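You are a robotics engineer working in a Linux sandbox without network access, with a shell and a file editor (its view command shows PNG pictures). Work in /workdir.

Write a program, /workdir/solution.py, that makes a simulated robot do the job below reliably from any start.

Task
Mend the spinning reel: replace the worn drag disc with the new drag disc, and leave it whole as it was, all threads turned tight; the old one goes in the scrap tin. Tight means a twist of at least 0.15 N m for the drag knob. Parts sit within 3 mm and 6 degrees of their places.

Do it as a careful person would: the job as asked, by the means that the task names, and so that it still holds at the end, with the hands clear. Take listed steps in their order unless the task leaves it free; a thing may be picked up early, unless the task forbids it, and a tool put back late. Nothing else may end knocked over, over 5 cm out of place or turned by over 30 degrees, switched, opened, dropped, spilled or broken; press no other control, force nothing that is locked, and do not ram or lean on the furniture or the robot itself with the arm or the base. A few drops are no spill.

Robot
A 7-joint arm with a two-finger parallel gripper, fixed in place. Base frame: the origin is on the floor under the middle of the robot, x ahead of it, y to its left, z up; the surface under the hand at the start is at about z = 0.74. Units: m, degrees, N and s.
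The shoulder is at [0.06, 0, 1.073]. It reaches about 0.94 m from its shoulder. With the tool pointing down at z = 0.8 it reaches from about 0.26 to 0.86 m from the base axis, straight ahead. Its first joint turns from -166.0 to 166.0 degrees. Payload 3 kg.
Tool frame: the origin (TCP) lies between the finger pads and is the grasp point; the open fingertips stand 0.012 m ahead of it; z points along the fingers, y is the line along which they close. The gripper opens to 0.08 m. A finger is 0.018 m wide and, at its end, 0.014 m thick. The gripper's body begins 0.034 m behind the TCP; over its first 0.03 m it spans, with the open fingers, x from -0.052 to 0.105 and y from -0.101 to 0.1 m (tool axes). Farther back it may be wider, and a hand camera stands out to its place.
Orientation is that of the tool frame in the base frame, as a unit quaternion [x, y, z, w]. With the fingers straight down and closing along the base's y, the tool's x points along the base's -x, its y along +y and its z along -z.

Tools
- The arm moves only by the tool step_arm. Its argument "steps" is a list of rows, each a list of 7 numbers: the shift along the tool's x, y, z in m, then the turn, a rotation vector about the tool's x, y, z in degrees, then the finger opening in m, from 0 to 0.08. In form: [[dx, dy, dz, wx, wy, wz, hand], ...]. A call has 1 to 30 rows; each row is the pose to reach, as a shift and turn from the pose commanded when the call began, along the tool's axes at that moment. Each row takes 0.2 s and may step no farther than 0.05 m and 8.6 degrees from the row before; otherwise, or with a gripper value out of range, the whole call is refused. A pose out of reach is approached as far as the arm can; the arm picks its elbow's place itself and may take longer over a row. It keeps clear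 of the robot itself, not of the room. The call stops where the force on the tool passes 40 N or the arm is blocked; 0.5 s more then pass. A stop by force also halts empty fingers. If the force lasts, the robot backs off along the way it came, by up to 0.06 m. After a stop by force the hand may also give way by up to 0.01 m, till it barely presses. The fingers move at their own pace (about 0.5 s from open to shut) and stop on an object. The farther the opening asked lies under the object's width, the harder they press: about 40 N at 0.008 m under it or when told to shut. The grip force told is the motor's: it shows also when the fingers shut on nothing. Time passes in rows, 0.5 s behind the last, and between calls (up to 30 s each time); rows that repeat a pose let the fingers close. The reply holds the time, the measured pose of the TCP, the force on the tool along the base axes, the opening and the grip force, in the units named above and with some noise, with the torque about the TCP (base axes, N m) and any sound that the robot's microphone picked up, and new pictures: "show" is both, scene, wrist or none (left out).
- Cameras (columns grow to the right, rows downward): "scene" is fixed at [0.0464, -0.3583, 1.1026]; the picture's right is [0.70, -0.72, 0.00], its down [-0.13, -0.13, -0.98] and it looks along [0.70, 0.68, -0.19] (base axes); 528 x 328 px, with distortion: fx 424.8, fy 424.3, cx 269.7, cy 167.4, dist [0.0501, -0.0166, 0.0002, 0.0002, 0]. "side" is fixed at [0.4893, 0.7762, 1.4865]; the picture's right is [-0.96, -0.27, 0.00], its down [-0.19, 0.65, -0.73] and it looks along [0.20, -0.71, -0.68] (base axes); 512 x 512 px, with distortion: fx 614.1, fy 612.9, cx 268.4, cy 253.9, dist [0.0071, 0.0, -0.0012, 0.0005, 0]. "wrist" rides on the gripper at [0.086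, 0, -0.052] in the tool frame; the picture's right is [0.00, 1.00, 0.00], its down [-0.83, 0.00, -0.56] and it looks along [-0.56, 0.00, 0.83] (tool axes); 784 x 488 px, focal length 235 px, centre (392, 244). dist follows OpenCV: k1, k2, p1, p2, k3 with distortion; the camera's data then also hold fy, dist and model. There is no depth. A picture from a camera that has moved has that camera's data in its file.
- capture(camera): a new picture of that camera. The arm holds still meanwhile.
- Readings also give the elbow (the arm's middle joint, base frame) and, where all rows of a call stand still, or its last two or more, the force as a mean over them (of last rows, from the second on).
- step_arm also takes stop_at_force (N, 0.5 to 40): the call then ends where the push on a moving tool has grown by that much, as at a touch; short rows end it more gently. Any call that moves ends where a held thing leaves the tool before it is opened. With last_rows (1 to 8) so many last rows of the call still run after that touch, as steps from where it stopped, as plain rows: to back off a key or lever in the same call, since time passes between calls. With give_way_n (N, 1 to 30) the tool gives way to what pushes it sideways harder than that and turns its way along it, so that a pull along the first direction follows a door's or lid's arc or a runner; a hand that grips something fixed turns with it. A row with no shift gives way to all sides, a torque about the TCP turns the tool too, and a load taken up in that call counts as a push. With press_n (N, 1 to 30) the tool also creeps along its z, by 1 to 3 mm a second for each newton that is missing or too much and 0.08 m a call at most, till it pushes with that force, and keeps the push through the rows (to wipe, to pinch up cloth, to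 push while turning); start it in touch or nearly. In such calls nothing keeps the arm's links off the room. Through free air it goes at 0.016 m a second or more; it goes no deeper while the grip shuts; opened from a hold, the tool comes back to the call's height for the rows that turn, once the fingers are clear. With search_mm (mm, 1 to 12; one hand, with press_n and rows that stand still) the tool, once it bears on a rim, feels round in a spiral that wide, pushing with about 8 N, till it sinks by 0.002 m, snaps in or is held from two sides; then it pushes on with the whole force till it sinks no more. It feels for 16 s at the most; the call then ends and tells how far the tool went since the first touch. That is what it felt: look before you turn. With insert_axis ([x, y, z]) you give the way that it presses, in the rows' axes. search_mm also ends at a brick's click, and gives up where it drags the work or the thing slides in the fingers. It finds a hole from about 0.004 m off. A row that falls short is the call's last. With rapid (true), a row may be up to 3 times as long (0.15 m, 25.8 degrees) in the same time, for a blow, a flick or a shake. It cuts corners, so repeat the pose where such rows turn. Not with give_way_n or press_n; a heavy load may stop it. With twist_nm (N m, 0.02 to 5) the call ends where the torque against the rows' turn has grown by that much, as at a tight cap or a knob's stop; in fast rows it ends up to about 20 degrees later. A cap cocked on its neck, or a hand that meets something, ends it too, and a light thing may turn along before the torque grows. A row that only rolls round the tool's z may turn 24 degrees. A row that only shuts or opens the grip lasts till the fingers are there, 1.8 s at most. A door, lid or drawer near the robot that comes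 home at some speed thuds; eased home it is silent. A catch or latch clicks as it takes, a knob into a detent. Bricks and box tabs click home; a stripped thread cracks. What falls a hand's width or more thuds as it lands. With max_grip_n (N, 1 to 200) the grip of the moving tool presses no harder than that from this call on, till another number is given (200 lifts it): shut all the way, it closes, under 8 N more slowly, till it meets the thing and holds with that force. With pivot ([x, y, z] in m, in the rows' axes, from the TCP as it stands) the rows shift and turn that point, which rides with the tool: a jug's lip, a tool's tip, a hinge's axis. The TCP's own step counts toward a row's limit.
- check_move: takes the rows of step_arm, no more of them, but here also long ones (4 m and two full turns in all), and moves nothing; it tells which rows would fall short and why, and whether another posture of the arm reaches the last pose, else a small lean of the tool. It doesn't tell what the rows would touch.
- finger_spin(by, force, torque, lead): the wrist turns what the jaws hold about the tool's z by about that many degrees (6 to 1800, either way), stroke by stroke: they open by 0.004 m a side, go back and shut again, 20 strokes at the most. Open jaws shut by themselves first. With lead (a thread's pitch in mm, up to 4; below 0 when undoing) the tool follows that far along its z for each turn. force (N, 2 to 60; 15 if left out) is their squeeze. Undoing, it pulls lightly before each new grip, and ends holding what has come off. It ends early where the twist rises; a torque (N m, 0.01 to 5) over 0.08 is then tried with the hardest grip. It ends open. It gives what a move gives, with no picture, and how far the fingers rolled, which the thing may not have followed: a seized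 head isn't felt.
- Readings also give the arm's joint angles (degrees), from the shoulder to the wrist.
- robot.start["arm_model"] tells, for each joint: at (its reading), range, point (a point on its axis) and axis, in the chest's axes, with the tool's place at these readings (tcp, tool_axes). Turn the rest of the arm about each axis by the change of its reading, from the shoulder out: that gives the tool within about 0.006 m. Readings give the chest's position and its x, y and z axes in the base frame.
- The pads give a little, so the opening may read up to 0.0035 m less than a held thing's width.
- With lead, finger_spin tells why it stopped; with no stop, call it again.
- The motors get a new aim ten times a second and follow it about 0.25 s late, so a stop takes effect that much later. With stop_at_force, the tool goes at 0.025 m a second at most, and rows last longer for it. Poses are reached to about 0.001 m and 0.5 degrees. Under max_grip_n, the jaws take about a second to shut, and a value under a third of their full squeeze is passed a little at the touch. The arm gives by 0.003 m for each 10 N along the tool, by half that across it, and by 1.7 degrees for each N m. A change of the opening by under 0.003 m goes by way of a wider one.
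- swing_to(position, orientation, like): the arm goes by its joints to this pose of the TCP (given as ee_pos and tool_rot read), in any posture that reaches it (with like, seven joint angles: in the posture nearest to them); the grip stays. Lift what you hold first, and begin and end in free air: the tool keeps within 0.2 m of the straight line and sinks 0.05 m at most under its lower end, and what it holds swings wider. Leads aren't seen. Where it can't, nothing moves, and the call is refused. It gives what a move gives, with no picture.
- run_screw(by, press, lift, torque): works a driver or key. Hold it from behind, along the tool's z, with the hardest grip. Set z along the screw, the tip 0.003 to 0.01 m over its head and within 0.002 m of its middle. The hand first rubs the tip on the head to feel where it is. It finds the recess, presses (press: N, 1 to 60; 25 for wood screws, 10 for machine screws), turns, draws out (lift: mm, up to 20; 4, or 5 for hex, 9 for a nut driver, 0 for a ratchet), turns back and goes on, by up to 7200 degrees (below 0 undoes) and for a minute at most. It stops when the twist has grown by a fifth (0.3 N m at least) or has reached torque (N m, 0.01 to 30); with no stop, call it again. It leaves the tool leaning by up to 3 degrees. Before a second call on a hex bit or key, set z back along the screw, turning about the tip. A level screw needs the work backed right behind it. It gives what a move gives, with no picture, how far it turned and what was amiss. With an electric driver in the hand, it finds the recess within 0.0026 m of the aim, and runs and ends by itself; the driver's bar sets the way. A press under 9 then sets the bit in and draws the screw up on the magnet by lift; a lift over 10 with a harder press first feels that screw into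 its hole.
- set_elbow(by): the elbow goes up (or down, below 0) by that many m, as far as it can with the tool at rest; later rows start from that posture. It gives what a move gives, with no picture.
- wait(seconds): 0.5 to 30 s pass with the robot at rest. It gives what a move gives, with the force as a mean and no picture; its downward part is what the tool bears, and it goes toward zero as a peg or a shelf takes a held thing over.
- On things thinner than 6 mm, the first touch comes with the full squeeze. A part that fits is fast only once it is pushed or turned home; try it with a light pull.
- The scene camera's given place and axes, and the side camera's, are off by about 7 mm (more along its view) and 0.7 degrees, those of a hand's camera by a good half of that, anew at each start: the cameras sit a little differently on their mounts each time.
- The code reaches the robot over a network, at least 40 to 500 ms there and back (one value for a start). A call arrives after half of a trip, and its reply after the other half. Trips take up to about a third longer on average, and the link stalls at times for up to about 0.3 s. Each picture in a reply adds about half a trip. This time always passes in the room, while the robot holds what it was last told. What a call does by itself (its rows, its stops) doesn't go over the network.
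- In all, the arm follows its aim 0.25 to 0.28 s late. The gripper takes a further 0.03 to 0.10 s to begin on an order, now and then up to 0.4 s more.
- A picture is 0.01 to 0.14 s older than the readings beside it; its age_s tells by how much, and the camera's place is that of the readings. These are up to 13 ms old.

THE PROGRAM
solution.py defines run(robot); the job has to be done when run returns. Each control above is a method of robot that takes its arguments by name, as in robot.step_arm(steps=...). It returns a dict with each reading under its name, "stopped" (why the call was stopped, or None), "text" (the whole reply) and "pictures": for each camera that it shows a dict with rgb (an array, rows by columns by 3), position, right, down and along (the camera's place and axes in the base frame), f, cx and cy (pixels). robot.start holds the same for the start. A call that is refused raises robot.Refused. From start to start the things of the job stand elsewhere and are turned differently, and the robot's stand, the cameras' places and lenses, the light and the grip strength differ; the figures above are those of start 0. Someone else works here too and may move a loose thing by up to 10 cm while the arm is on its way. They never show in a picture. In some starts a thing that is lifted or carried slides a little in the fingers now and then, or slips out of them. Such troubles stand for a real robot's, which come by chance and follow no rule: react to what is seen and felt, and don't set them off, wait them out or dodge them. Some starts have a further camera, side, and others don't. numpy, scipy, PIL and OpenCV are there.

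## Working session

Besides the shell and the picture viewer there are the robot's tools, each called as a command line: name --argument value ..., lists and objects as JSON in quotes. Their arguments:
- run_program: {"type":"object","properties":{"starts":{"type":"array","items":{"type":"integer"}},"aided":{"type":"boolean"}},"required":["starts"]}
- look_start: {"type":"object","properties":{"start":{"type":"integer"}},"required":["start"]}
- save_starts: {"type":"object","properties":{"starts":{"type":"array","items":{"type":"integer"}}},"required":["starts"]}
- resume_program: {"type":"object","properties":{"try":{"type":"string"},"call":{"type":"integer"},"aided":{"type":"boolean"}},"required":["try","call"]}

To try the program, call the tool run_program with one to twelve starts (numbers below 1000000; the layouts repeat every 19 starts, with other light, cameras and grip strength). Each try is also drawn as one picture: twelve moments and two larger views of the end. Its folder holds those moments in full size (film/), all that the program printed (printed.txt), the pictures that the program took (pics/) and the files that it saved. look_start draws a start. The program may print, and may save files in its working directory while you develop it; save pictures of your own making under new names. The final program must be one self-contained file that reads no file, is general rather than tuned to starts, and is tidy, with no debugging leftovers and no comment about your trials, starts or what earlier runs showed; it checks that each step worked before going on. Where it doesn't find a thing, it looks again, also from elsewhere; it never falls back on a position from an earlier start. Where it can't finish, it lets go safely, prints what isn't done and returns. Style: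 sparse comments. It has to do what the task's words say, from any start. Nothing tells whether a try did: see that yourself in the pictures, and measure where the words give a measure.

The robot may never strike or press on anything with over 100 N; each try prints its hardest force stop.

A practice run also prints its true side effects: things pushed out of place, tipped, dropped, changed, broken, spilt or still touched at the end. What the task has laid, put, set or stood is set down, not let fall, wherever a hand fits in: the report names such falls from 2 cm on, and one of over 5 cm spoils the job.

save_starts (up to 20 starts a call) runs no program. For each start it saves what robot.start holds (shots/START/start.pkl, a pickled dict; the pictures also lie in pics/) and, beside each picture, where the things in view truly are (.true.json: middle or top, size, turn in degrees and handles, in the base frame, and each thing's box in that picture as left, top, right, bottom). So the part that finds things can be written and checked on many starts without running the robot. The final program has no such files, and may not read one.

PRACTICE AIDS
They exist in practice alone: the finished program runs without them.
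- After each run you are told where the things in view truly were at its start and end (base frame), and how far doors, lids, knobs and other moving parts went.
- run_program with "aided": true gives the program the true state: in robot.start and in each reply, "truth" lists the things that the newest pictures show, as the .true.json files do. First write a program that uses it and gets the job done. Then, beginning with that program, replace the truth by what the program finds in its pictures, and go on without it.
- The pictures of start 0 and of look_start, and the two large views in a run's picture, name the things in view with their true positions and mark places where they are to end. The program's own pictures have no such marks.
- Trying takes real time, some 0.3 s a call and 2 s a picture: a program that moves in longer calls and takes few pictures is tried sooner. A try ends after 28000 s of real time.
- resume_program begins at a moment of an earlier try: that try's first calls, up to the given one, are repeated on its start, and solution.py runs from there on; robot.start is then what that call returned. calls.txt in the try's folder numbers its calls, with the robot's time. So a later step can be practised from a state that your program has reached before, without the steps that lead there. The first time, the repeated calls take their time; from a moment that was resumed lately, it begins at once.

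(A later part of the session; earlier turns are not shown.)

```bash
cd /workdir/dev; cat p3_vision.py p4_find.py
```

```text
def ring(radius, z, n=48):
    a = np.linspace(0, 2 * np.pi, n, endpoint=False)
    return np.c_[radius * np.cos(a), radius * np.sin(a), np.full(n, z)]


def drum(radius, z0, z1):
    return np.vstack([ring(radius, z0), ring(radius, z1)])


def box(x, y, z):
    return np.array([[a, b, c] for a in x for b in y for c in z], float)


def attitudes(tilts, step, span=360, spin=0):
    return [turn(UP, yaw) @ turn([1, 0, 0], tilt) @ turn(UP, spin) for tilt in tilts for yaw in range(0, span, step)]


def camera_of(picture):
    axes = np.array([picture[k] for k in ("right", "down", "along")], float).T
    return Pose(np.array(picture["position"], float), Rotation.from_matrix(axes).as_matrix())


class View:
    """A picture with its camera; mount is the hand camera's pose on the tool."""

    def __init__(self, picture, mount=None, tool=None, gap=0.0):
        self.rgb = np.asarray(picture["rgb"], np.float32)
        self.given = camera_of(picture)
        self.focal = np.array([picture["f"], picture.get("fy", picture["f"])])
        self.middle = np.array([picture["cx"], picture["cy"]]) - 0.5
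        self.radial = picture.get("dist", [0, 0])[:2]
        self.size = np.array(self.rgb.shape[1::-1])
        self.mount, self.tool, self.gap = mount, tool, gap
        self.cache = {}

    @property
    def camera(self):
        return self.tool @ self.mount if self.tool else self.given

    def project(self, points):
        q = self.camera.local(points)
        xy = q[..., :2] / np.maximum(q[..., 2:], 1e-3)
        r2 = np.minimum((xy ** 2).sum(-1, keepdims=True), 1.0)
        return xy * (1 + self.radial[0] * r2 + self.radial[1] * r2 ** 2) * self.focal + self.middle

    def on_plane(self, uv, z):
        camera = self.camera
        xy = (np.atleast_2d(uv) - self.middle) / self.focal
        rays = np.c_[xy, np.ones(len(xy))] @ camera.R.T
        return camera.p + rays * ((z - camera.p[2]) / np.minimum(rays[:, 2:], -1e-3))

    def inside(self, uv, margin=3):
        return ((uv >= margin) & (uv < self.size - 1 - margin)).all(-1)

    def channel(self, name):
        if name not in self.cache:
            r, g, b = np.moveaxis(self.rgb, 2, 0)
            self.cache[name] = {"blue": lambda: (b - r)[..., None],
                                "green": lambda: (g - (r + b) / 2)[..., None],
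                                "colour": lambda: np.sqrt(self.rgb + 4) * 10}[name]()
        return self.cache[name]

    def fingers(self):
        """Picture outlines of the gripper."""
        if self.tool is None:
            return []
        solids = [box([-0.02, 0.016], [-0.1, 0.1], [-0.04, -0.034])]
        for side in (-1, 1):
            y = side * (self.gap / 2 + np.array([0, 0.015, 0.008, 0.028]))
            solids.append(box([-0.0095, 0.0095], y[:2], [-0.009, 0.0125]))
            solids.append(np.vstack([box([-0.0095, 0.0095], y[:2], [-0.005]), box([-0.012, 0.012], y[2:], [-0.034])]))
        return [hull(self.project(self.tool(s)))[1] for s in solids]


def hull(uv):
    order = cv2.convexHull(uv.astype(np.float32), returnPoints=False)[:, 0]
    return order, uv[order]


def outward(polygon):
    sides = np.roll(polygon, -1, 0) - polygon
    lengths = np.maximum(np.linalg.norm(sides, axis=1), 1e-9)
    return np.c_[sides[:, 1], -sides[:, 0]] / lengths[:, None], lengths


def beyond(uv, polygon):
    """How far pixels lie outside a convex polygon."""
    normals, _ = outward(polygon)
    return (uv @ normals.T - (polygon * normals).sum(1)).max(1)


@dataclass
class Edges:
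    """Points on a thing's edges, their picture normals and the sign of the outward change (0: any)."""
    points: np.ndarray
    normals: np.ndarray
    signs: np.ndarray

    def only(self, keep):
        return Edges(self.points[keep], self.normals[keep], self.signs[keep])

    @staticmethod
    def join(parts):
        return Edges(*(np.concatenate([getattr(e, k) for e in parts]) for k in ("points", "normals", "signs")))


def rim(view, pose, solid, sign, spacing=1.5):
    """The outline of a convex solid, and its polygon in the picture."""
    order, polygon = hull(view.project(pose(solid)))
    normals, lengths = outward(polygon)
    ends = np.r_[0, np.cumsum(lengths)]
    along = np.linspace(0, ends[-1], int(np.clip(ends[-1] / spacing, 8, 600)), endpoint=False)
    side = np.searchsorted(ends, along, side="right") - 1
    share = ((along - ends[side]) / lengths[side])[:, None]
    points = solid[order[side]] * (1 - share) + solid[np.roll(order, -1)[side]] * share
    return Edges(points, normals[side], np.full(len(side), float(sign))), polygon


def clear_of(view, pose, edges, polygons, margin):
    uv = view.project(pose(edges.points))
    keep = view.inside(uv)
    for polygon in polygons:
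        keep &= beyond(uv, polygon) > margin
    return edges.only(keep)


def seek(view, channel, uv, edges, reach):
    """The subpixel offset and strength of the best edge along each normal."""
    steps = np.arange(-reach - 1.5, reach + 1.51, 0.5)
    at = uv[:, None] + steps[None, :, None] * edges.normals[:, None]
    image = view.channel(channel)
    profile = np.stack([map_coordinates(image[..., c], [at[..., 1], at[..., 0]], order=1, mode="nearest")
                        for c in range(image.shape[2])], -1)
    slope = (profile[:, 4:] + profile[:, 3:-1] - profile[:, 1:-3] - profile[:, :-4]) / 3
    signs = edges.signs[:, None]
    strength = np.where(signs == 0, np.sqrt((slope ** 2).mean(-1)), signs * slope.mean(-1))
    steps = steps[2:-2]
    left, mid, right = strength[:, :-2], strength[:, 1:-1], strength[:, 2:]
    peaks = np.where((mid >= left) & (mid >= right), np.maximum(mid, 0), 0)
    best = (np.sqrt(peaks) * np.exp(-0.5 * (steps[1:-1] / reach) ** 2)).argmax(1)
    rows = np.arange(len(uv))
    a, b, c = left[rows, best], mid[rows, best], right[rows, best]
    shift = np.clip(0.5 * (c - a) / np.maximum(2 * b - a - c, 1e-6), -0.5, 0.5)
    return steps[1:-1][best] + 0.5 * shift, peaks[rows, best]


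def align(cues, place, sigma, reaches):
    """Finds the changes that lay model edges on the pictures' edges.

    cues are (view, model) pairs, place(d) gives each cue's pose, sigma says how large each change may be.
    Returns the changes and the share of each cue's edges that was found.
    """
    x = np.zeros(len(sigma))
    shares = [0.0] * len(cues)
    for reach in reaches:
        marks = []
        for i, ((view, model), pose) in enumerate(zip(cues, place(x * sigma))):
            edges = model.edges(view, pose)
            uv = view.project(pose(edges.points))
            offset, strength = seek(view, model.channel, uv, edges, reach)
            weight = np.clip((strength - 1.5) / 6, 0, 1)
            marks.append((edges, uv + offset[:, None] * edges.normals, weight))
            shares[i] = float((weight * (np.abs(offset) < 1)).sum() / max(len(offset), 20))
        scale = max(0.4, reach / 4)

        def misfit(x):
            out = [x]
            for (view, _), pose, (edges, found, weight) in zip(cues, place(x * sigma), marks):
                e = ((view.project(pose(edges.points)) - found) * edges.normals).sum(1) / scale
                out.append(0.6 * weight * np.sign(e) * np.sqrt(np.log1p(e ** 2)))
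            return np.concatenate(out)

        x = least_squares(misfit, x, diff_step=None, method="lm", max_nfev=8 * (len(x) + 1)).x
    return x * sigma, shares


class Mat:
    """Origin: the middle of its top; x across it, away from the robot."""
    channel = "blue"
    half = MAT_HALF - 0.0003
    top = box([-half[0], half[0]], [-half[1], half[1]], [-0.0007])

    def edges(self, view, pose):
        edges, _ = rim(view, pose, self.top, -1, spacing=4)
        outer = np.abs(edges.points[:, :2]) > self.half - 1e-6
        eye = pose.local(view.camera.p)[:2]
        flank_seen = (outer & (eye * np.sign(edges.points[:, :2]) > MAT_HALF)).any(1)
        return clear_of(view, pose, edges.only(~flank_seen), view.fingers(), 8)


class Spool:
    """The green line wound on it. Origin: the middle of the spool's top."""
    channel = "green"
    lip = drum(0.0228, -0.0046, -0.002)
    line = drum(0.0213, -0.023, -0.004)

    def edges(self, view, pose):
        lip, lip_polygon = rim(view, pose, self.lip, 1)
        line, line_polygon = rim(view, pose, self.line, -1)
        lip = lip.only(beyond(view.project(pose(lip.points)), line_polygon) < -2)
        both = Edges.join([lip, clear_of(view, pose, line, [lip_polygon], 2)])
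        return clear_of(view, pose, both, view.fingers(), 3)


class Disc:
    """Three washers with two dark grooves between them. Origin: its middle; z along its hole."""
    channel = "colour"
    radius, height = 0.014, 0.012
    body = drum(radius, -height / 2, height / 2)
    face, hole = ring(radius, 0.006), ring(0.0033, 0.006, 24)
    grooves = [(ring(0.014, z), sign) for z, sign in ((0.0036, -1), (0.0012, 1), (-0.0012, -1), (-0.0036, 1))]
    solids = [body]
    rests = [np.eye(3)] + attitudes([15, 30, 50, 70], 30) + attitudes([90], 12, 180)

    def edges(self, view, pose):
        flip = np.array([1, 1, 1 if pose.local(view.camera.p)[2] > 0 else -1])
        body, body_polygon = rim(view, pose, self.body, 0)
        face, face_polygon = rim(view, pose, self.face * flip, 0)
        parts = [body, rim(view, pose, self.hole * flip, 0, spacing=1.0)[0]]
        for line, sign in [(self.face, 0)] + self.grooves:
            edges, _ = rim(view, pose, line * flip, sign, spacing=3.0)
            towards = pose.local(view.camera.p) - edges.points
            facing = (towards[:, :2] * edges.points[:, :2]).sum(1) / np.linalg.norm(towards, axis=1) / self.radius
            parts.append(edges.only(facing > 0.3))
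        return clear_of(view, pose, Edges.join(parts), view.fingers(), 1)


class Knob:
    """A round foot with a flat ridge along x. Origin: its middle; z up its thread."""
    channel = "colour"
    radius, height = 0.017, 0.022
    foot = np.vstack([ring(0.0152, -0.011), drum(0.0168, -0.0093, -0.0048), ring(0.0152, -0.0031)])
    ridge = np.vstack([c + np.vstack([drum(0.0018, -0.003, 0.0088)[::4], ring(0.0013, 0.01, 12), ring(0, 0.0105, 1)])
                       for c in box([-0.0147, 0.0147], [-0.0037, 0.0037], [0])])
    solids = [foot, ridge]
    rests = (attitudes([0, 180], 15, 180) + attitudes([65, 100, 122], 15) + attitudes([90], 15, spin=90)
             + [R for spin in (0, 45, 90, 135) for R in attitudes([22], 45, spin=spin)])

    def edges(self, view, pose):
        foot, foot_polygon = rim(view, pose, self.foot, 1)
        ridge, ridge_polygon = rim(view, pose, self.ridge, 1)
        both = [clear_of(view, pose, foot, [ridge_polygon], 1), clear_of(view, pose, ridge, [foot_polygon], 1)]
        return clear_of(view, pose, Edges.join(both), view.fingers(), 1)


MAT, SPOOL, DISC, KNOB = Mat(), Spool(), Disc(), Knob()


def calibrate(views, mat, spool):
    """Fits the hand camera's mount, the mat and the spool to views from several sides."""
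    mount = views[0].mount
    first = Pose(mount.p, mount.R)

    def place(d):
        moved = first.nudged(d, first.R)
        mount.p, mount.R = moved.p, moved.R
        return [mat.nudged(np.r_[d[6:9], 0, 0, d[9]], np.eye(3)),
                spool.nudged(np.r_[d[10:12], d[8], 0, 0, 0], np.eye(3))] * len(views)

    sigma = np.r_[[0.004] * 3, [0.008] * 3, 0.01, 0.01, 0.0005, 0.03, 0.01, 0.01]
    d, shares = align([(v, m) for v in views for m in (MAT, SPOOL)], place, sigma, (12, 8, 5, 3, 2, 2))
    return *place(d)[:2], min(np.mean(shares[0::2]), np.mean(shares[1::2]))


def fit(model, views, pose, sigma, reaches=(4, 3, 2, 2), frame=np.eye(3)):
    """Refines a pose; sigma bounds its three shifts (m) and three turns (radians) along the frame's axes."""
    d, shares = align([(v, model) for v in views], lambda d: [pose.nudged(d, frame)] * len(views),
                      np.array(sigma, float), reaches)
    return pose.nudged(d, frame), float(np.mean(shares))


def top_down(view, image, middle, reach, cell):
    """Lays a picture on the level plane through middle. Returns the cells' places, values and which are seen."""
    steps = np.arange(-reach, reach, cell)
    grid = middle + np.stack(np.broadcast_arrays(steps[None], steps[:, None], 0.0), -1)
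    uv = view.project(grid).astype(np.float32)
    seen = view.inside(uv) & (view.camera.local(grid)[..., 2] > 0.02)
    for polygon in view.fingers():
        seen &= ~covered(view, [polygon], uv)
    return grid, cv2.remap(image.astype(np.float32), uv, None, cv2.INTER_LINEAR), seen


def covered(view, polygons, uv):
    mask = np.zeros(view.rgb.shape[:2], np.uint8)
    for polygon in polygons:
        cv2.fillConvexPoly(mask, np.round(np.clip(polygon, -5000, 5000)).astype(np.int32), 1)
    return cv2.remap(mask, uv, None, cv2.INTER_NEAREST) > 0


def find_rectangle(view, mask, middle, reach, half, cell):
    """The pose of a level rectangle that the mask fills, with x away from the robot, and how well it does."""
    grid, plan, seen = top_down(view, mask, middle, reach, cell)
    n = int(1.3 * np.hypot(*half) / cell)
    offsets = np.stack(np.meshgrid(*[np.arange(-n, n + 1) * cell] * 2), -1)
    best, pose = -np.inf, None
    for heading in range(0, 180, 3):
        out = (np.abs(offsets @ turn(UP, heading)[:2, :2]) - half).max(-1)
        inner, band = out < 0, (out >= 0) & (out < half[0] / 4)
        score = cv2.filter2D(plan * seen, -1, inner / inner.sum() - band / band.sum(), borderType=cv2.BORDER_CONSTANT)
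        if score.max() > best:
            best, p = score.max(), grid[np.unravel_index(score.argmax(), score.shape)]
            pose = Pose(p, turn(UP, bearing(p) + wrap(heading - bearing(p), 180)))
    return pose, float(best)


def find_mat(view):
    r, g, b = np.moveaxis(cv2.blur(view.rgb, (3, 3)), 2, 0)
    blue = (b > 1.05 * r + 2) & (b > 0.92 * g)
    pose, score = find_rectangle(view, blue, np.array([0.3, 0, MAT_Z]), 0.9, MAT_HALF, 0.005)
    return pose if score > 0.4 else None


def find_tin(view, mat):
    r, g, b = np.moveaxis(view.rgb, 2, 0)
    red = (r > 1.6 * g + 5) & (r - g > 4 * (g - b))
    pose, score = find_rectangle(view, red, mat.p + 0.012 * UP, 0.35, np.full(2, TIN_HALF), 0.0025)
    return Pose(at_height(pose.p, mat.p[2]), pose.R) if score > 0.55 else None


def find_spool(view, mat):
    r, g, b = np.moveaxis(view.rgb, 2, 0)
    green = (g > 1.1 * r + 3) & (g > 1.3 * b + 3)
    grid, plan, seen = top_down(view, green, mat.p + (SPOOL_RISE - 0.013) * UP, 0.2, 0.002)
    on_mat = (np.abs(mat.local(grid)[..., :2]) < MAT_HALF).all(-1)
    score = cv2.GaussianBlur(plan * (seen & on_mat), None, 4)
    if score.max() < 0.15:
        return None
    flank = grid[np.unravel_index(score.argmax(), score.shape)]
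    guess = flank + 0.02 * unit((flank - view.camera.p) * FLAT) + 0.013 * UP
    return search(SPOOL, [view], guess, [mat.R], [0.015, 0.015, 0])[0][1]


def edge_maps(view, channel):
    """How clearly an edge shows at each pixel: rising along each of 16 ways, then of either sign."""
    key = channel + " edges"
    if key not in view.cache:
        image = cv2.GaussianBlur(view.channel(channel), None, 0.8).reshape(*view.rgb.shape[:2], -1)
        dy, dx = np.gradient(2 * image, axis=(0, 1))
        maps = view.cache[key] = np.zeros((32, *(view.size[::-1] + 2 * PAD)), np.uint8)
        for way, (x, y, _) in enumerate(ring(1, 0, 16).tolist()):
            slope, across = x * dx + y * dy, np.sqrt(((x * dy - y * dx) ** 2).mean(-1))
            for index, along in ((way, slope.mean(-1)), (way + 16, np.sqrt((slope ** 2).mean(-1)))):
                clarity = np.clip((along - 1.5) / 6, 0, 1) * np.clip(1.3 - 2 * across / np.maximum(along, 1), 0, 1)
                maps[index, PAD:-PAD, PAD:-PAD] = 255 * clarity
    return view.cache[key]


def search(model, views, middle, turns, spread):
    """Tries each orientation at all places near middle. Returns (score, pose) for each, the best first."""
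    axes = [np.arange(-s, s + 1e-6, 0.001) for s in spread]
    places = middle + np.stack(np.meshgrid(*axes), -1).reshape(-1, 3)
    shifts = [np.round(v.project(places) - v.project(middle)).astype(int).clip(-PAD, PAD) for v in views]
    found = []
    for R in turns:
        pose, total = Pose(middle, R), np.zeros(len(places))
        for view, shift in zip(views, shifts):
            edges = model.edges(view, pose)
            low = shift.min(0)
            windows = sliding_window_view(edge_maps(view, model.channel), np.ptp(shift, axis=0)[::-1] + 1, (1, 2))
            u, v = (np.round(view.project(pose(edges.points))).astype(int) + low + PAD).T
            way = np.round(np.arctan2(edges.normals[:, 1], edges.normals[:, 0]) * 8 / np.pi).astype(int)
            way = (way + 8 * (edges.signs < 0)) % 16 + 16 * (edges.signs == 0)
            score = windows[way, v, u].sum(0) / 255 / max(len(u), 20)
            total += score[shift[:, 1] - low[1], shift[:, 0] - low[0]] / len(views)
        found.append((total.max(), Pose(places[total.argmax()], R)))
    return sorted(found, key=lambda f: -f[0])


def tints(rgb):
    """Warmth, greenness and brightness, as logarithms."""
    r, g, b = np.moveaxis(np.log(rgb + 6), -1, 0)
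    return np.stack([r - b, g - (r + b) / 2, (r + g + b) / 3], -1)


def tint_within(view, pose, solid, shade=0.0):
    """The median tint inside a solid's outline, leaving out the darkest share."""
    mask = np.zeros(view.rgb.shape[:2], np.uint8)
    cv2.fillConvexPoly(mask, np.round(hull(view.project(pose(solid)))[1]).astype(np.int32), 1)
    if not mask.any():
        return np.full(3, 9.0)
    values = tints(view.rgb[mask > 0])
    return np.median(values[values[:, 2] >= np.quantile(values[:, 2], shade)], 0)


def find_spots(view, likeness, middle, hidden):
    """Places where something of a part's size and colour stands out, as (score, place), the best first."""
    cell = 0.002
    grid, plan, seen = top_down(view, view.rgb, middle, 0.55, cell)
    seen &= ~covered(view, hidden, view.project(grid).astype(np.float32))
    seen &= np.linalg.norm(grid - view.camera.p, axis=-1) < 0.55
    plan = tints(cv2.medianBlur(plan.astype(np.uint8), 7).astype(np.float32))
    around = (np.roll(plan, way, (0, 1)) for way in np.round(ring(0.036 / cell, 0, 16)[:, :2]).astype(int))
    differences = np.sort([np.linalg.norm((plan - other) * np.float32([2, 5, 1]), axis=-1) for other in around], 0)
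    score = cv2.GaussianBlur(np.minimum(differences[1:4].mean(0), 1) * likeness(plan) * seen, None, 0.005 / cell)
    peaks = (score == cv2.dilate(score, np.ones((17, 17)))) & (score > 0.1)
    return sorted(zip(score[peaks], grid[peaks]), key=lambda s: -s[0])
```

```bash
cd /workdir; cut -c1-190 runs/028_start0/steps.txt
```

```text
   28 survey [704.9 150.1 890.4] h 0.1  #4
   28 see_mounted True drag [ 0.1 -0.  22.9] tilt 0 | true tilt 0 [0.1 0.  0.3] yaw -90 [0.72] #4
   35 locate_spool True [704.6 150.  890.4] [0.705, 0.15, 0.869] [0.99] #5
   45 recognise new  [ -48.8  241.2 -144. ] tilt 0 | true tilt 0 [0.2 0.  0.4] [0.83, 0.84, 0.84, 0.82, 0.65] #7
   45 ** REEL unscrew [-24.7  20.1   0. ]
   71 locate_spool False [704.8 149.9 890.4] [0.705, 0.15, 0.869] [0.94] #11
   71 !! Blocked in take_knob_off [-1.1 -0.1 70.6]
   84 see_mounted True drag [-0.   0.2 22.7] tilt 0 | true tilt 0 [-0.1  0.2  0.1] yaw 0 [0.84] #12
   94   stroke w34 57/56 spool [704.9 150. ] [0.705, 0.15] from [0.2 0.1] [ 0.2 -0. ] to [-0.3 -0. ] [ 5.5 -0.1 -0.2] 
  111   stroke w-90 180/180 spool [704.7 150.3] [0.705, 0.15] from [-0.3  0. ] [-0.7  1. ] to [ 0.1 -0.3] [ 1.9 -1.9  0.1] 
  128   stroke w-90 180/180 spool [704.9 150.1] [0.705, 0.15] from [-0.3  0.1] [-0.1 -0.6] to [-0.4  0.2] [ 3.  -1.7  0.5] 
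  141   stroke w-89 180/180 spool [704.8 150.1] [0.705, 0.15] from [-0.6 -0.1] [1.2 1.6] to [-0.6 -0.1] [-2.3  1.4  0.2] 
  159   stroke w-89 180/180 spool [704.2 150.1] [0.704, 0.15] from [0.6 0.1] [ 0.2 -0.7] to [-0.   0.5] [-0.1  0.5 -6. ] 
  174   stroke w-89 180/180 spool [704.5 150.1] [0.704, 0.15] from [0. 0.] [0.8 1. ] to [-0.4  0.3] [ 0.3  0.  -0.2] 
  188   stroke w-89 180/180 spool [704.5 150.2] [0.704, 0.15] from [ 0.4 -0.3] [-0.8 -0.8] to [-0.6  0.5] [-2.8  1.   0.2] 
  203   stroke w-89 180/180 spool [704.6 150.5] [0.705, 0.15] from [ 0.3 -0.3] [-1.4 -1.2] to [-0.4  0.1] [1.3 2.6 0.7] 
  223   stroke w-89 181/180 spool [704.3 150. ] [0.704, 0.15] from [0.3 0.4] [-1.4  1. ] to [0.3 0.5] [-4.1 -2.2  1.3] 
  239   stroke w-88 180/180 spool [704.8 150.2] [0.705, 0.15] from [-0.1  0.1] [0.8 1.8] to [-0.5  0.2] [0.5 4.  1. ] 
  256   stroke w-88 180/180 spool [704.4 149.8] [0.704, 0.15] from [ 0.5 -0.1] [0.  0.4] to [-0.3  0.5] [-3.5  1.   2.9] 
  272   stroke w-88 180/180 spool [704.8 149.8] [0.705, 0.15] from [-0.   0.3] [-0.4 -0.3] to [0.3 0.1] [-0.5 -0.3 -0.4] 
  285   stroke w-88 180/180 spool [705.2 149.7] [0.705, 0.15] from [-0.   0.1] [ 0.1 -0. ] to [-0.   0.8] [-0.7  0.1 -0.1] 
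  294 knob_is_fast False length 2038  #24
  310       stop: row 17: the force on the tool changed b z 0.7620 [ 0.2 -0.3  0.1] 0.00
  313 lower_and_release True drag [-165.1    1.  -139.2] tilt 0 | true tilt 0 [-164.9    0.3 -165.8]  #24
  313 take_knob_off == True  #24
  331 recognise worn [-0.3  0.2  6. ] tilt 0 | true tilt 0 [-0.  -0.1  0.4] [0.7, 0.62, 0.62, 0.6, 0.56] #26
  341 still_there True worn [0.1 0.  6. ] tilt 0 | true tilt 0 [ 0.3 -0.3  0.4] [0.62] #27
  348 still_there True worn [0.1 0.  5.8] tilt 0 | true tilt 0 [ 0.3 -0.3  0.2] [0.51] #28
  351 still_there True worn [0.2 0.2 5.7] tilt 0 | true tilt 0 [ 0.4 -0.1  0. ] [0.5] #29
  353 take True yaw -7 lean 0 gap 0.0269 held [-0.7  0.   8.4] [0.5] #29
  357 ** TIN [-5.  37.3  0. ]
  366 tin_is_there False [ -23.1 -159.6 -140. ]  #30
  366 scrap_worn_disc == False  #30
  369 tin_is_there True [ -25.6 -162.1 -140. ]  #31
  369 measure_held True [-1.3  0.2  8.4] worn [ -24.  -159.1  -96.7] tilt 0 | true tilt 0 [ 0.6  0.6 -0.4] [0.57, 0.11, 0.14, 0.05] #31
  376       stop: row 13: the force on the tool changed b z 0.7683 [-0.3 -0.2 -0.8] -0.01
  380 lower_and_release True worn [ -24.  -162.9 -130.4] tilt 0 | true tilt 0 [  0.6  -3.3 -34.1]  #31
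  381 still_there True worn [ -24.7 -163.  -130.5] tilt 0 | true tilt 0 [-0.1  0.6 -0.1] [0.64] #32
  383 tin_is_there True [ -23.1 -159.6 -140. ]  #33
  383 scrap_worn_disc == True  #33
  397 recognise NO at [ -49.4  241.5 -144. ] new  | true tilt 0 [ -41.5  304.4 -144.4] [0.06, 0.15, 0.13, 0.12, 0.13] #35
  406 locate_spool True [704.7 150.3 890.4] [0.705, 0.15, 0.869] [0.99] #36
  416 recognise new  [ -40.4  303.3 -144. ] tilt 0 | true tilt 0 [ 0.6 -0.5  0.4] [0.77, 0.77, 0.77, 0.75, 0.79] #38
  416 ** PART new disc [-10.8   1.3   0. ]
  424 still_there False new  [ -51.2  304.6 -144. ] tilt 0 | true tilt 0 [-10.2   0.8   0.4] [0.16] #39
  426 take False yaw -2 lean 0 gap 0.0439 held  [0.16] #39
  436 recognise new  [ -40.3  303.5 -144. ] tilt 0 | true tilt 0 [ 0.7 -0.3  0.4] [0.76, 0.76, 0.77, 0.75, 0.77] #41
  444 still_there True new  [ -40.8  303.5 -144. ] tilt 0 | true tilt 0 [ 0.2 -0.3  0.4] [0.76] #42
  450 still_there True new  [ -40.6  303.4 -143.8] tilt 0 | true tilt 0 [ 0.4 -0.4  0.5] [0.66] #43
  454 still_there True new  [ -40.8  303.2 -143.9] tilt 0 | true tilt 0 [ 0.2 -0.6  0.5] [0.68] #44
  456 take True yaw 42 lean 0 gap 0.0268 held [-0.   0.   7.7] [0.68] #44
  467 locate_spool True [705.2 149.7 890.4] [0.705, 0.15, 0.869] [0.99] #45
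  467 measure_held True [ 0.  -0.1  7.4] new  [-0.6  1.2 37.5] tilt 0 | true tilt 0 [ 0.6 -0.1  0.9] [0.81, 0.4, 0.43, 0.29] #45
  473       stop: row 8: the force on the tool changed by z 0.9212 [ 0.  -0.1 -1.1] 0.01
  478       stop: row 5: it sank and bears again, or is h z 0.9042 [-0.5 -0.1  3.5] 0.02
  485 locate_spool True [704.8 149.9 890.4] [0.705, 0.15, 0.869] [0.97] #46
  494 see_mounted True new  [-0.5 -0.1  6.7] tilt 0 | true tilt 0 [ 0.3 -0.2  1.1] yaw -88 [0.8] #48
  494 fit_new_disc == True [0.8] #48
  505 recognise drag [-164.5    0.6 -139. ] tilt 0 | true tilt 0 [0.3 0.1 0.4] [1.0, 0.99, 0.84, 0.79, 0.63] #50
  505 ** PART drag knob [-19.   42.6   0. ]
  517 still_there False drag [-183.3   43.3 -139. ] tilt 0 | true tilt 0 [-18.7  42.7   0.4] [0.0] #51
  519 take False yaw 149 lean 0 gap 0.0270 held  [0.0] #51
  534 recognise NO at [-183.3   43.3 -139. ] drag | true tilt 0 [-164.8    0.5 -139.4] [0.32, 0.29, 0.2, 0.35, 0.31] #53
  543 locate_spool True [704.6 150.  890.4] [0.705, 0.15, 0.869] [0.98] #54
  553 recognise drag [-164.6    0.4 -139. ] tilt 0 | true tilt 0 [-0.1 -0.   0.4] [1.0, 1.0, 1.0, 0.87, 0.83] #56
  565 still_there True drag [-164.8    0.5 -139.2] tilt 0 | true tilt 0 [-0.3  0.1  0.2] [0.99] #57
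  572 still_there True drag [-164.5    0.1 -139. ] tilt 0 | true tilt 0 [ 0.  -0.3  0.3] [0.99] #58
  575 still_there True drag [-164.4    0.1 -138.9] tilt 0 | true tilt 0 [ 0.2 -0.3  0.5] [1.0] #59
  577 take True yaw 150 lean 0 gap 0.0110 held [-0.2  0.  10.4] [1.0] #59
  580 ** REEL aimdrag knob [-5.7 -3.3  0. ]
  588 locate_spool True [704.8 149.9 890.4] [0.705, 0.15, 0.869] [0.93] #60
  588 measure_held True [-0.6  0.1 10.5] drag [-6.8 -1.7 43.2] tilt 1 | true tilt 1 [-0.   0.2  0.6] [0.94, 0.16, 0.1, 0.11] #60
  595       stop: row 13: the force on the tool changed b z 0.9284 [-1.3  0.7 -1.2] -0.02
  600   stroke w54 179/-179 spool [704.8 149.9] [0.705, 0.15] from [ 0.3 -0.8] [-1.3  0.7] to [0.1 0.3] [-3.8  0.1  5.3] 
  609 knob_is_fast True length 2038  #60
  611 start_knob == True  #60
  620   stroke w55 145/-145 spool [705.8 149. ] [0.706, 0.149] from [-0.5 -1. ] [2.3 1.6] to [-2.4  1.2] [-2.8  4.4  0.1] 
  645   stroke w90 180/-180 spool [704.5 148.7] [0.705, 0.149] from [-1.5  1.2] [3.2 3.5] to [-0.4 -0. ] [ 4.5  3.8 -0.1] 
  657   stroke w90 180/-180 spool [703.  148.9] [0.703, 0.149] from [-0.4  0.2] [1.4 1.9] to [-0.4  0. ] [4.  1.8 0.4] 
  670   stroke w90 180/-180 spool [702.2 148.4] [0.702, 0.149] from [-0.7 -0. ] [2.5 3. ] to [-1.   0.4] [3.  2.2 1.6] 
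  681   stroke w90 180/-180 spool [701.  148.1] [0.701, 0.148] from [-0.8  0.6] [1.9 2.5] to [-0.5  0.2] [1.4 3.7 0.7] 
  692   stroke w89 181/-180 spool [700.  147.9] [0.7, 0.148] from [0.1 0.1] [2.  1.6] to [-0.6  0.6] [2.9 1.8 0.7] 
  702   stroke w89 180/-180 spool [699.7 147.8] [0.7, 0.148] from [-0.4 -0.1] [0.4 1.8] to [-0.8  0.1] [0.  0.6 0.3] 
  713   stroke w89 181/-180 spool [699.3 147.5] [0.699, 0.147] from [0.3 0.1] [0.7 1.6] to [-0.7  0.7] [-4.8  0.7 -0.3] 
  733   stroke w89 180/-180 spool [698.9 147.2] [0.699, 0.147] from [0.2 0.4] [0.1 0.3] to [-0.1  0.6] [-0.5  0.6 -0.7] 
  744   stroke w89 180/-180 spool [698.8 146.9] [0.699, 0.147] from [ 0.4 -0.1] [-1.3  1.2] to [-0.6  0.9] [-2.   2.1  0.6] 
  753   stroke w88 51/-51 spool [698.7 146.9] [0.699, 0.147] from [ 0.5 -0.1] [0.5 0.4] to [ 0.1 -0.3] [-2.2  1.   0. ] 
  772   stroke w37 70/-70 spool [698.7 146.9] [0.699, 0.147] from [-0.1 -0.2] [-1.2 -0.1] to [-0.2  0.3] [-2.5 -1.7 -0.5] 
  785   stroke w-33 70/-70 spool [698.6 146.7] [0.699, 0.147] from [-0.5  0.5] [-1.1 -0.6] to [-0.3  0.9] [ 0.6 -0.1 -2.3] 
  800       stop: row 17: the torque grew by the amount a z 0.9240 [-1.1  1.6  0.1] -0.12
  800   stroke w77 39/-70 spool [698.7 146.5] [0.699, 0.147] from [-0. -0.] [-0.2  0.3] to [-0.2 -0.1] [-1.1  1.6  0.1] STOP
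  809       stop: row 2: the torque grew by the amount as z 0.9247 [0.  0.1 0. ] -0.17
  809   stroke w38 0/-70 spool [698.3 146.4] [0.699, 0.147] from [0.3 0.3] [-0.2  0.1] to [0.3 0.3] [0.  0.1 0. ] STOP
  828 see_mounted True drag [ 0.2  0.2 22.8] tilt 0 | true tilt 0 [-0.4 -0.1  0.2] yaw 5 [0.84] #78
  828 tighten_knob == True [0.84] #78
```

```bash
cd /workdir; cut -c1-170 runs/028_start9/steps.txt | sed -n '1,12p;50,100p'; echo; cut -c1-170 runs/028_start15/steps.txt | sed -n '55,120p'
```

```text
   28 survey [754.9 150.4 890.4] h 0.1  #4
   28 see_mounted True drag [-0.  -0.1 23. ] tilt 0 | true tilt 0 [-0.1  0.3  0.4] yaw -90 [0.79] #4
   35 locate_spool True [755.  150.8 890.4] [0.755, 0.15, 0.869] [1.0] #5
   46 recognise new  [  30.1  137.4 -134. ] tilt 0 | true tilt 0 [-0.1  0.3  0.4] [0.59, 0.83, 0.85, 0.83, 0.83] #7
   46 ** REEL unscrew [-11.4 -13.3   0. ]
   71 locate_spool False [755.1 150.3 890.4] [0.755, 0.15, 0.869] [1.0] #11
   71 !! Blocked in take_knob_off [-1.7  0.  70.3]
   83 see_mounted True drag [-0.2 -0.1 23. ] tilt 0 | true tilt 0 [-0.3  0.2  0.4] yaw -1 [0.87] #12
   92   stroke w34 56/56 spool [754.9 150.2] [0.755, 0.15] from [ 0.1 -0. ] [0.5 0.1] to [ 0.1 -0. ] [-0.2 -0.1  0.2] 
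  106   stroke w-90 180/180 spool [754.9 150.5] [0.755, 0.15] from [-0.2  0.1] [-0.5 -0.5] to [-0.  0.] [-0.1  0.8  0.1] 
  120   stroke w-90 180/180 spool [755.  150.5] [0.755, 0.15] from [ 0.1 -0.1] [-0.7 -0.4] to [ 0.4 -0.1] [-0.7 -0.8 -0.4] 
  135   stroke w-90 180/180 spool [755.3 150.5] [0.755, 0.15] from [-0.3  0.1] [-0.7  1.1] to [-0.1 -0.1] [-0.9  0.1 -0.4] 
  470 locate_spool True [755.  151.5 890.4] [0.755, 0.151, 0.869] [1.0] #41
  481 recognise new  [  31.6  128.6 -134. ] tilt 0 | true tilt 0 [-0.7  0.2  0.4] [0.85, 0.83, 0.86, 0.62, 0.84] #43
  498 still_there True new  [  31.3  128.2 -134. ] tilt 0 | true tilt 0 [-1.  -0.2  0.4] [0.76] #44
  505 still_there True new  [  31.7  128.6 -133.7] tilt 0 | true tilt 0 [-0.5  0.1  0.8] [0.76] #45
  508 take True yaw -146 lean 0 gap 0.0271 held [0.4 0.  7.5] [0.76] #45
  510 ** REEL aimnew disc [-4.3  6.1  0. ]
  513       stop: row 8: the held thing left the tool; th z 0.9580 [ 0.6 -0.5 -0.7] 0.02
  513 !! Slipped in travel [ 34.5 122.1  67.6]
  530 locate_spool True [755.1 151.4 890.4] [0.755, 0.151, 0.869] [1.0] #46
  541 recognise new  [  32.7  127.  -134. ] tilt 0 | true tilt 0 [-0.4  0.4  0.4] [0.68, 0.83, 0.84, 0.86, 0.84] #48
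  559 still_there True new  [  32.1  126.6 -134.1] tilt 0 | true tilt 0 [-0.9  0.1  0.4] [0.75] #49
  565 still_there True new  [  32.8  127.1 -133.7] tilt 0 | true tilt 0 [-0.2  0.5  0.7] [0.78] #50
  569 still_there True new  [  33.   127.2 -133.5] tilt 0 | true tilt 0 [-0.   0.6  0.9] [0.76] #51
  571 take True yaw -148 lean 0 gap 0.0263 held [0.7 0.  7.3] [0.76] #51
  589 locate_spool True [755.4 151.2 890.4] [0.755, 0.151, 0.869] [1.0] #52
  589 measure_held True [ 0.8 -0.   7. ] new  [-0.4 -0.5 38.7] tilt 0 | true tilt 0 [ 0.1 -0.2  1.2] [0.83, 0.23, 0.39, 0.26] #52
  595       stop: row 9: the force on the tool changed by z 0.9217 [-1.  -0.5  0. ] -0.01
  604       stop: row 5: it sank and bears again, or is h z 0.9042 [-1.3 -1.1  4.4] -0.03
  610 locate_spool True [755.4 151.6 890.4] [0.755, 0.152, 0.869] [1.0] #53
  620 see_mounted True new  [-0.5 -0.9  6.7] tilt 0 | true tilt 0 [-0.  -0.3  1.2] yaw 89 [0.87] #55
  620 fit_new_disc == True [0.87] #55
  631 recognise drag [-166.3   -1.7 -139. ] tilt 0 | true tilt 0 [ 0.1 -0.3  0.4] [1.0, 1.0, 1.0, 0.94, 1.0] #57
  631 ** PART drag knob [-35.2  -8.3   0. ]
  643 still_there False drag [-201.5  -10.  -139. ] tilt 0 | true tilt 0 [-35.1  -8.6   0.4] [0.0] #58
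  646 take False yaw 147 lean 0 gap 0.0272 held  [0.0] #58
  661 recognise drag [-168.4   -0.6 -137.4] tilt 16 | true tilt 0 [-2.   0.8  2.1] [0.23, 0.65, 0.38, 0.46, 0.33] #60
  671 still_there True drag [-167.9   -0.6 -137.5] tilt 18 | true tilt 0 [-1.4  0.8  1.9] [0.61] #61
  678 still_there True drag [-172.4    0.5 -137.6] tilt 11 | true tilt 0 [-6.   1.9  1.8] [0.45] #62
  682 still_there True drag [-171.2    0.  -137.7] tilt 6 | true tilt 0 [-4.7  1.4  1.7] [0.53] #63
  685 take True yaw -10 lean 0 gap 0.0327 held [1.1 0.  1.6] [0.53] #63
  695       stop: row 14: the force on the tool changed b z 0.7591 [0.5 0.7 0.3] -0.03
  699 lower_and_release True drag [-165.8   -1.1 -132.6] tilt 11 | true tilt 0 [0.6 0.3 6.9]  #63
  708 recognise drag [-161.7   -2.5 -139. ] tilt 0 | true tilt 0 [-0.2 -0.1  0.4] [1.0, 1.0, 0.96, 1.0, 0.83] #65
  720 still_there True drag [-162.    -2.2 -139.2] tilt 0 | true tilt 0 [-0.6  0.2  0.2] [1.0] #66
  726 still_there True drag [-161.9   -2.4 -139.2] tilt 0 | true tilt 0 [-0.5 -0.   0.3] [1.0] #67
  730 still_there True drag [-161.7   -2.5 -139.1] tilt 0 | true tilt 0 [-0.2 -0.1  0.3] [1.0] #68
  732 take True yaw 146 lean 0 gap 0.0114 held [ 0.4  0.  10.2] [1.0] #68
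  743 locate_spool True [755.5 151.7 890.4] [0.755, 0.152, 0.869] [1.0] #69
  743 measure_held True [ 0.2 -0.1 10. ] drag [ 0.2  0.3 43.6] tilt 1 | true tilt 0 [-0.4 -0.1  0. ] [0.92, 0.18, 0.18, 0.14] #69
  750       stop: row 14: the force on the tool changed b z 0.9277 [-2.9 -0.2 -1.6] 0.02
  755   stroke w55 179/-179 spool [755.5 151.7] [0.755, 0.152] from [-0.4 -0.1] [-2.9 -0.2] to [ 0.  -0.9] [-3.8 -3.6  4.6] 
  763 knob_is_fast True length 2038  #69
  764 start_knob == True  #69
  774   stroke w56 146/-146 spool [755.6 151.6] [0.756, 0.152] from [-0.6  0.8] [0.8 0.4] to [ 0.5 -1.1] [ 4.2 -1.8  0.6] 
  785   stroke w90 180/-180 spool [755.4 151.5] [0.755, 0.152] from [-1.4  0.7] [-1.4 -1.9] to [ 0.1 -0.4] [ 3.4 -3.7  0.2] 
  797   stroke w89 180/-180 spool [754.7 152.2] [0.755, 0.152] from [-1.8  0.6] [ 0.8 -0.6] to [ 0.8 -1.1] [ 4.5 -4.6  2. ] 
  821   stroke w89 180/-180 spool [754.1 152.5] [0.754, 0.152] from [-1.  -0.1] [-0.6 -0.4] to [-0.1 -0.9] [ 3.2 -2.5  1.2] 
  836   stroke w89 181/-180 spool [753.4 152. ] [0.754, 0.152] from [-2.   1.4] [-2.9 -0.7] to [ 0.1 -1.1] [ 2.2 -4.   0.3] 
  850   stroke w88 180/-180 spool [751.9 153. ] [0.752, 0.153] from [-1.4  0.6] [-3.3 -2.1] to [ 0.1 -1.5] [ 0.8 -5.2 -0.2] 
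  862   stroke w88 180/-180 spool [751.1 153. ] [0.751, 0.153] from [-1.3  0.2] [-2.9 -1.9] to [ 0.1 -0.4] [ 4.2 -3.2  0.9] 
  874   stroke w88 180/-180 spool [750.7 153.4] [0.751, 0.153] from [-0.8  0.1] [-2.5 -1. ] to [ 0.2 -0.5] [-1.  -2.8  0. ] 

  468 recognise new  [-160.1  214.1 -144. ] tilt 0 | true tilt 0 [ 0.2 -0.1  0.4] [0.78, 0.78, 0.78, 0.78, 0.78] #49
  474 still_there True new  [-160.3  213.9 -144. ] tilt 0 | true tilt 0 [-0.1 -0.3  0.4] [0.79] #50
  480 still_there True new  [-160.3  213.9 -143.9] tilt 0 | true tilt 0 [-0.1 -0.2  0.5] [0.65] #51
  483 take True yaw -4 lean 0 gap 0.0261 held [-0.   0.   8.4] [0.65] #51
  485 ** REEL aimnew disc [-16.  -12.7   0. ]
  506 locate_spool False [701.2 186.9 890.4] [0.701, 0.187, 0.869] [0.98] #55
  509 locate_spool True [701.2 187.1 890.4] [0.701, 0.187, 0.869] [0.98] #56
  509 measure_held True [0.1 0.1 8.2] new  [-0.9  1.8 38.5] tilt 1 | true tilt 0 [ 0.3 -0.2  0.9] [0.81, 0.3, 0.42, 0.29] #56
  516       stop: row 18: the force on the tool changed b z 0.9123 [-2.6  2.4 -1.5] 0.00
  518       stop: row 5: the force on the tool changed by z 0.9104 [-0.1  0.5  0.4] 0.01
  519       stop: row 2: the force on the tool changed by z 0.9104 [-1.  -1.3  1.2] 0.00
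  525 locate_spool True [701.5 186.7 890.4] [0.701, 0.187, 0.869] [0.97] #57
  535 see_mounted True new  [-1.1  0.3  6.6] tilt 0 | true tilt 0 [0.4 0.  1. ] yaw 89 [0.78] #59
  535 fit_new_disc == True [0.78] #59
  547 recognise drag [-160.7  -36.1 -139. ] tilt 0 | true tilt 0 [-0.2 -0.4  0.4] [1.0, 1.0, 1.0, 0.85, 0.83] #61
  547 ** PART drag knob [-35.2 -19.8   0. ]
  559 still_there False drag [-195.9  -55.9 -139. ] tilt 0 | true tilt 0 [-35.4 -20.2   0.4] [0.0] #62
  561 take False yaw 152 lean 0 gap 0.0271 held  [0.0] #62
  576 recognise drag [-160.8  -36.1 -139. ] tilt 0 | true tilt 0 [-0.3 -0.4  0.4] [0.47, 0.48, 0.99, 0.84, 0.36] #64
  588 still_there True drag [-161.1  -35.8 -139.2] tilt 0 | true tilt 0 [-0.6 -0.2  0.1] [0.96] #65
  594 still_there True drag [-160.5  -36.  -139.1] tilt 0 | true tilt 0 [-0.  -0.4  0.2] [0.9] #66
  597 take True yaw 153 lean 0 gap 0.0111 held [ 0.5  0.  10.8] [0.9] #66
  599 ** REEL aimdrag knob [ -3.1 -14.6   0. ]
  623 locate_spool False [701.1 186.8 890.4] [0.701, 0.187, 0.869] [0.97] #70
  628 locate_spool True [701.5 187.1 890.4] [0.701, 0.187, 0.869] [0.97] #71
  628 measure_held True [ 0.1 -0.1 10.9] drag [ 0.4  0.9 43.9] tilt 1 | true tilt 0 [-0.1 -0.   0.3] [0.91, 0.77, 0.11, 0.09] #71
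  634       stop: row 11: the force on the tool changed b z 0.9288 [-3.4 -1.8  0. ] 0.00
  639   stroke w51 178/-179 spool [701.5 187.1] [0.701, 0.187] from [-0.7 -0.3] [-3.4 -1.8] to [-0.2 -0.5] [-4.  -1.8  1.6] 
  646 knob_is_fast True length 2038  #71
  648 start_knob == True  #71
  656   stroke w52 142/-142 spool [702.2 187. ] [0.702, 0.187] from [-0.6  0.3] [-1.4 -0.5] to [0.  0.1] [-3.6 -1.8 -0.6] 
  666   stroke w90 180/-180 spool [702.1 186.9] [0.702, 0.187] from [-0.4 -0. ] [0.3 0.9] to [-0.6  0.1] [-1.7  1.7  2.8] 
  680   stroke w90 180/-180 spool [702.6 186.7] [0.702, 0.187] from [-0.5  0.2] [0.7 0.9] to [-1.1  0.1] [-2.9  3.3  0. ] 
  691   stroke w90 180/-180 spool [702.2 186.8] [0.702, 0.187] from [-0.7 -0.1] [0.3 0.8] to [-0.7  0. ] [-2.1 -2.7  2.3] 
  701   stroke w90 180/-180 spool [702.1 186.4] [0.702, 0.186] from [-0.7  0.4] [0.4 0.4] to [-0.1 -0.1] [ 0.8 -0.8  2.2] 
  711   stroke w89 180/-180 spool [701.9 186.4] [0.702, 0.186] from [-0.9  0.6] [-1.9 -1.4] to [0.2 0.2] [ 0.6 -0.1  0.3] 
  724   stroke w89 181/-180 spool [702.2 186.9] [0.702, 0.187] from [-0.2 -0.3] [-0.8 -0.6] to [-0.9  0. ] [-4.7 -0.3  0.2] 
  734   stroke w89 180/-180 spool [701.9 186.9] [0.702, 0.187] from [-0.  -0.3] [ 0.  -0.1] to [-0.4  0.3] [-3.3 -1.7  2.4] 
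  748   stroke w89 180/-180 spool [702.2 187.1] [0.702, 0.187] from [-0.3 -0.2] [ 0.1 -0.2] to [-0.5 -0.1] [ 0.9 -0.4  0.3] 
  758   stroke w88 180/-180 spool [702.3 186.9] [0.702, 0.187] from [-0.8  0.3] [-0.4 -0.5] to [-0.4 -0. ] [-0.1 -0.6 -0.1] 
  772   stroke w89 56/-55 spool [702.3 187.2] [0.702, 0.187] from [-1.4 -0.4] [-1.3  0.6] to [-1.1 -0.3] [-0.8  2.2  0.4] 
  787   stroke w33 70/-70 spool [701.5 186.3] [0.702, 0.186] from [-0.4  0.4] [-1.9 -0.8] to [-0.3  0.6] [-1.7 -0.2  0.5] 
  799   stroke w-37 70/-70 spool [701.8 186.6] [0.702, 0.187] from [-0.5  0.3] [0.1 0. ] to [-0.5  0.5] [-0.3  0.2  0.5] 
  816       stop: row 19: the torque grew by the amount a z 0.9243 [ 0.3  0.4 -0.1] -0.18
  816   stroke w73 42/-70 spool [701.8 186.8] [0.702, 0.187] from [-0.6  0.1] [0.5 0.2] to [-0.4 -0.1] [ 0.3  0.4 -0.1] STOP
  822       stop: row 2: the torque grew by the amount as z 0.9244 [-0.5 -0.8  0.4] -0.19
  822   stroke w31 1/-70 spool [701.9 186.4] [0.702, 0.187] from [-0.5 -0.1] [-0.6 -1.2] to [-0.5 -0.1] [-0.5 -0.8  0.4] STOP
  840 see_mounted True drag [-0.5  0.5 22.9] tilt 0 | true tilt 0 [ 0.6 -0.1  0.3] yaw 0 [0.84] #89
  840 tighten_knob == True [0.84] #89
```

```bash
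cd /workdir; cut -c1-170 runs/028_start15/steps.txt | sed -n '1,55p'; ls runs/028_start15; cat runs/028_start15/printed.txt
```

```text
   26 survey [704.8 200.3 890.4] h 0.0  #4
   26 see_mounted True drag [ 0.2 -0.  22.9] tilt 0 | true tilt 0 [-0.   0.3  0.3] yaw 90 [0.71] #4
   33 locate_spool True [704.4 200.3 890.4] [0.705, 0.2, 0.869] [0.95] #5
   43 recognise new  [  58.7  201.1 -134. ] tilt 0 | true tilt 0 [0.  0.4 0.4] [0.8, 0.8, 0.8, 0.8, 0.81] #7
   43 ** REEL unscrew [ -2.3 -61.2   0. ]
   65 locate_spool False [701.1 187.3 890.4] [0.701, 0.187, 0.869] [0.96] #11
   65 !! Blocked in take_knob_off [-1.1  0.2 69.5]
   77 see_mounted True drag [ 0.2 -0.3 23.1] tilt 0 | true tilt 0 [0.2 0.1 0.5] yaw 5 [0.78] #12
   84   stroke w35 55/55 spool [701.  187.4] [0.701, 0.187] from [0.  0.2] [2.1 0.5] to [-0.2  0. ] [-1.   0.  -0.1] 
   97   stroke w-90 180/180 spool [700.9 187.1] [0.701, 0.187] from [-0.1 -0. ] [0.2 0.5] to [-0.3  0.1] [-1.6  0.7  2.4] 
  112   stroke w-90 180/180 spool [700.9 187.2] [0.701, 0.187] from [-0.1 -0. ] [-0.  -0.7] to [-0.5  0.1] [-2.3  1.2 -0.4] 
  124   stroke w-90 181/180 spool [701.2 187.3] [0.701, 0.187] from [-0.9  0.1] [-0.3  0.3] to [ 0.1 -0.5] [-0.5 -0.3  1.8] 
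  140   stroke w-89 180/180 spool [700.2 187. ] [0.7, 0.187] from [ 0.6 -0.5] [-0.1 -0.5] to [-0.4 -0.1] [-6.1  0.2 -0.2] 
  153   stroke w-88 180/180 spool [700.5 186.4] [0.7, 0.186] from [ 0.1 -0.4] [0.4 0. ] to [-0.6  0.2] [-2.8  0.3  0.3] 
  167   stroke w-88 180/180 spool [700.5 185.9] [0.701, 0.186] from [0.3 0.1] [-0.6 -0.8] to [-0.5  0.8] [-4.  -1.5 -1.3] 
  191   stroke w-88 180/180 spool [700.7 186.3] [0.701, 0.187] from [0.2 0.2] [-0.9 -1.1] to [-0.5  0.4] [-3.1 -1.   0. ] 
  203   stroke w-88 180/180 spool [701.  186.8] [0.701, 0.187] from [ 0.1 -0.2] [-0.6 -0.4] to [-0.7 -0.1] [-3.5 -2.1  0.1] 
  218   stroke w-87 180/180 spool [700.7 186.8] [0.701, 0.187] from [-0.3 -0.2] [0.1 0.1] to [-0.2 -0.3] [ 1.5 -1.7 -2.2] 
  236   stroke w-87 180/180 spool [700.4 186.9] [0.701, 0.187] from [-0.2  0.5] [-1.3  0.1] to [0.5 0.2] [0.  0.9 0.9] 
  249   stroke w-87 180/180 spool [700.7 187.2] [0.701, 0.187] from [0.2 0. ] [-1.  -0.9] to [-0.3  0.3] [-5.2  0.4 -0.3] 
  271   stroke w-87 180/180 spool [700.9 187.5] [0.701, 0.188] from [-0.1 -0.2] [-0.2 -0.5] to [-0.4 -0.4] [-0.3  1.2 -0.4] 
  278 knob_is_fast False length 2038  #24
  293       stop: row 17: the force on the tool changed b z 0.7631 [ 0.   0.3 -0.1] -0.01
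  296 lower_and_release True drag [-160.7  -36.5 -139. ] tilt 1 | true tilt 0 [-160.8  -36.  -165.6]  #24
  296 take_knob_off == True  #24
  296 ** REEL worn [ -4.5 -20.    0. ]
  314 recognise worn [ 4.4 19.9  6.3] tilt 3 | true tilt 0 [-0.1  0.4  0.6] [0.7, 0.67, 0.69, 0.52, 0.67] #26
  325 still_there True worn [ 4.4 19.4  6.2] tilt 3 | true tilt 0 [-0.1 -0.   0.6] [0.64] #27
  332 still_there True worn [ 4.9 19.8  6.1] tilt 3 | true tilt 0 [0.4 0.4 0.4] [0.51] #28
  334 still_there True worn [ 5.  19.9  5.9] tilt 3 | true tilt 0 [0.5 0.4 0.3] [0.55] #29
  337 take True yaw 44 lean 0 gap 0.0268 held [0.7 0.  7.6] [0.55] #29
  339 ** TIN [ -2.1 -25.1   0. ]
  344 tin_is_there False [ -16.7 -132.2 -140. ]  #30
  344 scrap_worn_disc == False  #30
  348 tin_is_there True [ -16.7 -129.7 -140. ]  #31
  348 measure_held True [ 0.2 -0.   7.9] worn [ -16.6 -130.3  -95. ] tilt 1 | true tilt 0 [ 0.9  1.2 -0.6] [0.6, 0.11, 0.15, 0.1] #31
  355       stop: row 14: the force on the tool changed b z 0.7677 [-0.2 -0.5  0.2] 0.02
  358 lower_and_release True worn [ -16.7 -130.7 -130.6] tilt 1 | true tilt 0 [  0.8   0.8 -36.2]  #31
  359 still_there True worn [ -17.1 -130.7 -130.6] tilt 1 | true tilt 0 [ 0.4  0.9 -0.2] [0.66] #32
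  361 tin_is_there True [ -14.2 -127.2 -140. ]  #33
  361 scrap_worn_disc == True  #33
  377 recognise new  [  67.1  233.6 -134. ] tilt 0 | true tilt 0 [0.5 0.2 0.4] [0.84, 0.84, 0.84, 0.85, 0.85] #35
  377 ** PART new disc [-42.5 -45.9   0. ]
  384 still_there False new  [  24.6  187.7 -134. ] tilt 0 | true tilt 0 [-41.9 -45.8   0.4] [0.01] #36
  387 take False yaw 2 lean 0 gap 0.0438 held  [0.01] #36
  396 recognise NO at [  24.6  187.7 -134. ] new  | true tilt 0 [  66.6  233.5 -134.4] [0.05, 0.12, 0.1, 0.05, 0.05] #38
  413 locate_spool False [701.3 186.9 890.4] [0.701, 0.187, 0.869] [0.96] #42
  425 recognise new  [  62.4  214.3 -134. ] tilt 0 | true tilt 0 [0.6 0.2 0.4] [0.81, 0.8, 0.8, 0.8, 0.79] #44
  433 still_there True new  [  62.1  214.5 -133.8] tilt 0 | true tilt 0 [0.4 0.3 0.5] [0.8] #45
  439 still_there True new  [  61.8  214.4 -133.6] tilt 0 | true tilt 0 [0.  0.3 0.7] [0.77] #46
  442 still_there True new  [  61.4  214.5 -133.7] tilt 0 | true tilt 0 [-0.4  0.4  0.7] [0.76] #47
  444 take True yaw -2 lean 10 gap 0.0261 held [2.1 0.  8.5] [0.76] #47
  455       stop: row 16: the force on the tool changed b z 0.7552 [0.4 0.6 0.8] 0.00
  459 lower_and_release True new  [-161.2  214.1 -143.9] tilt 1 | true tilt 0 [-223.    -0.1   -9.5]  #47
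  468 recognise new  [-160.1  214.1 -144. ] tilt 0 | true tilt 0 [ 0.2 -0.1  0.4] [0.78, 0.78, 0.78, 0.78, 0.78] #49
calls.txt
film
film.png
log.pkl
pics
printed.txt
solution.py
steps.txt
Blocked None take_knob_off [-1.1  0.2 69.5]
The new disc is fitted, the drag knob is tight and the worn disc lies in the scrap tin.
real 686 s cpu 71
```

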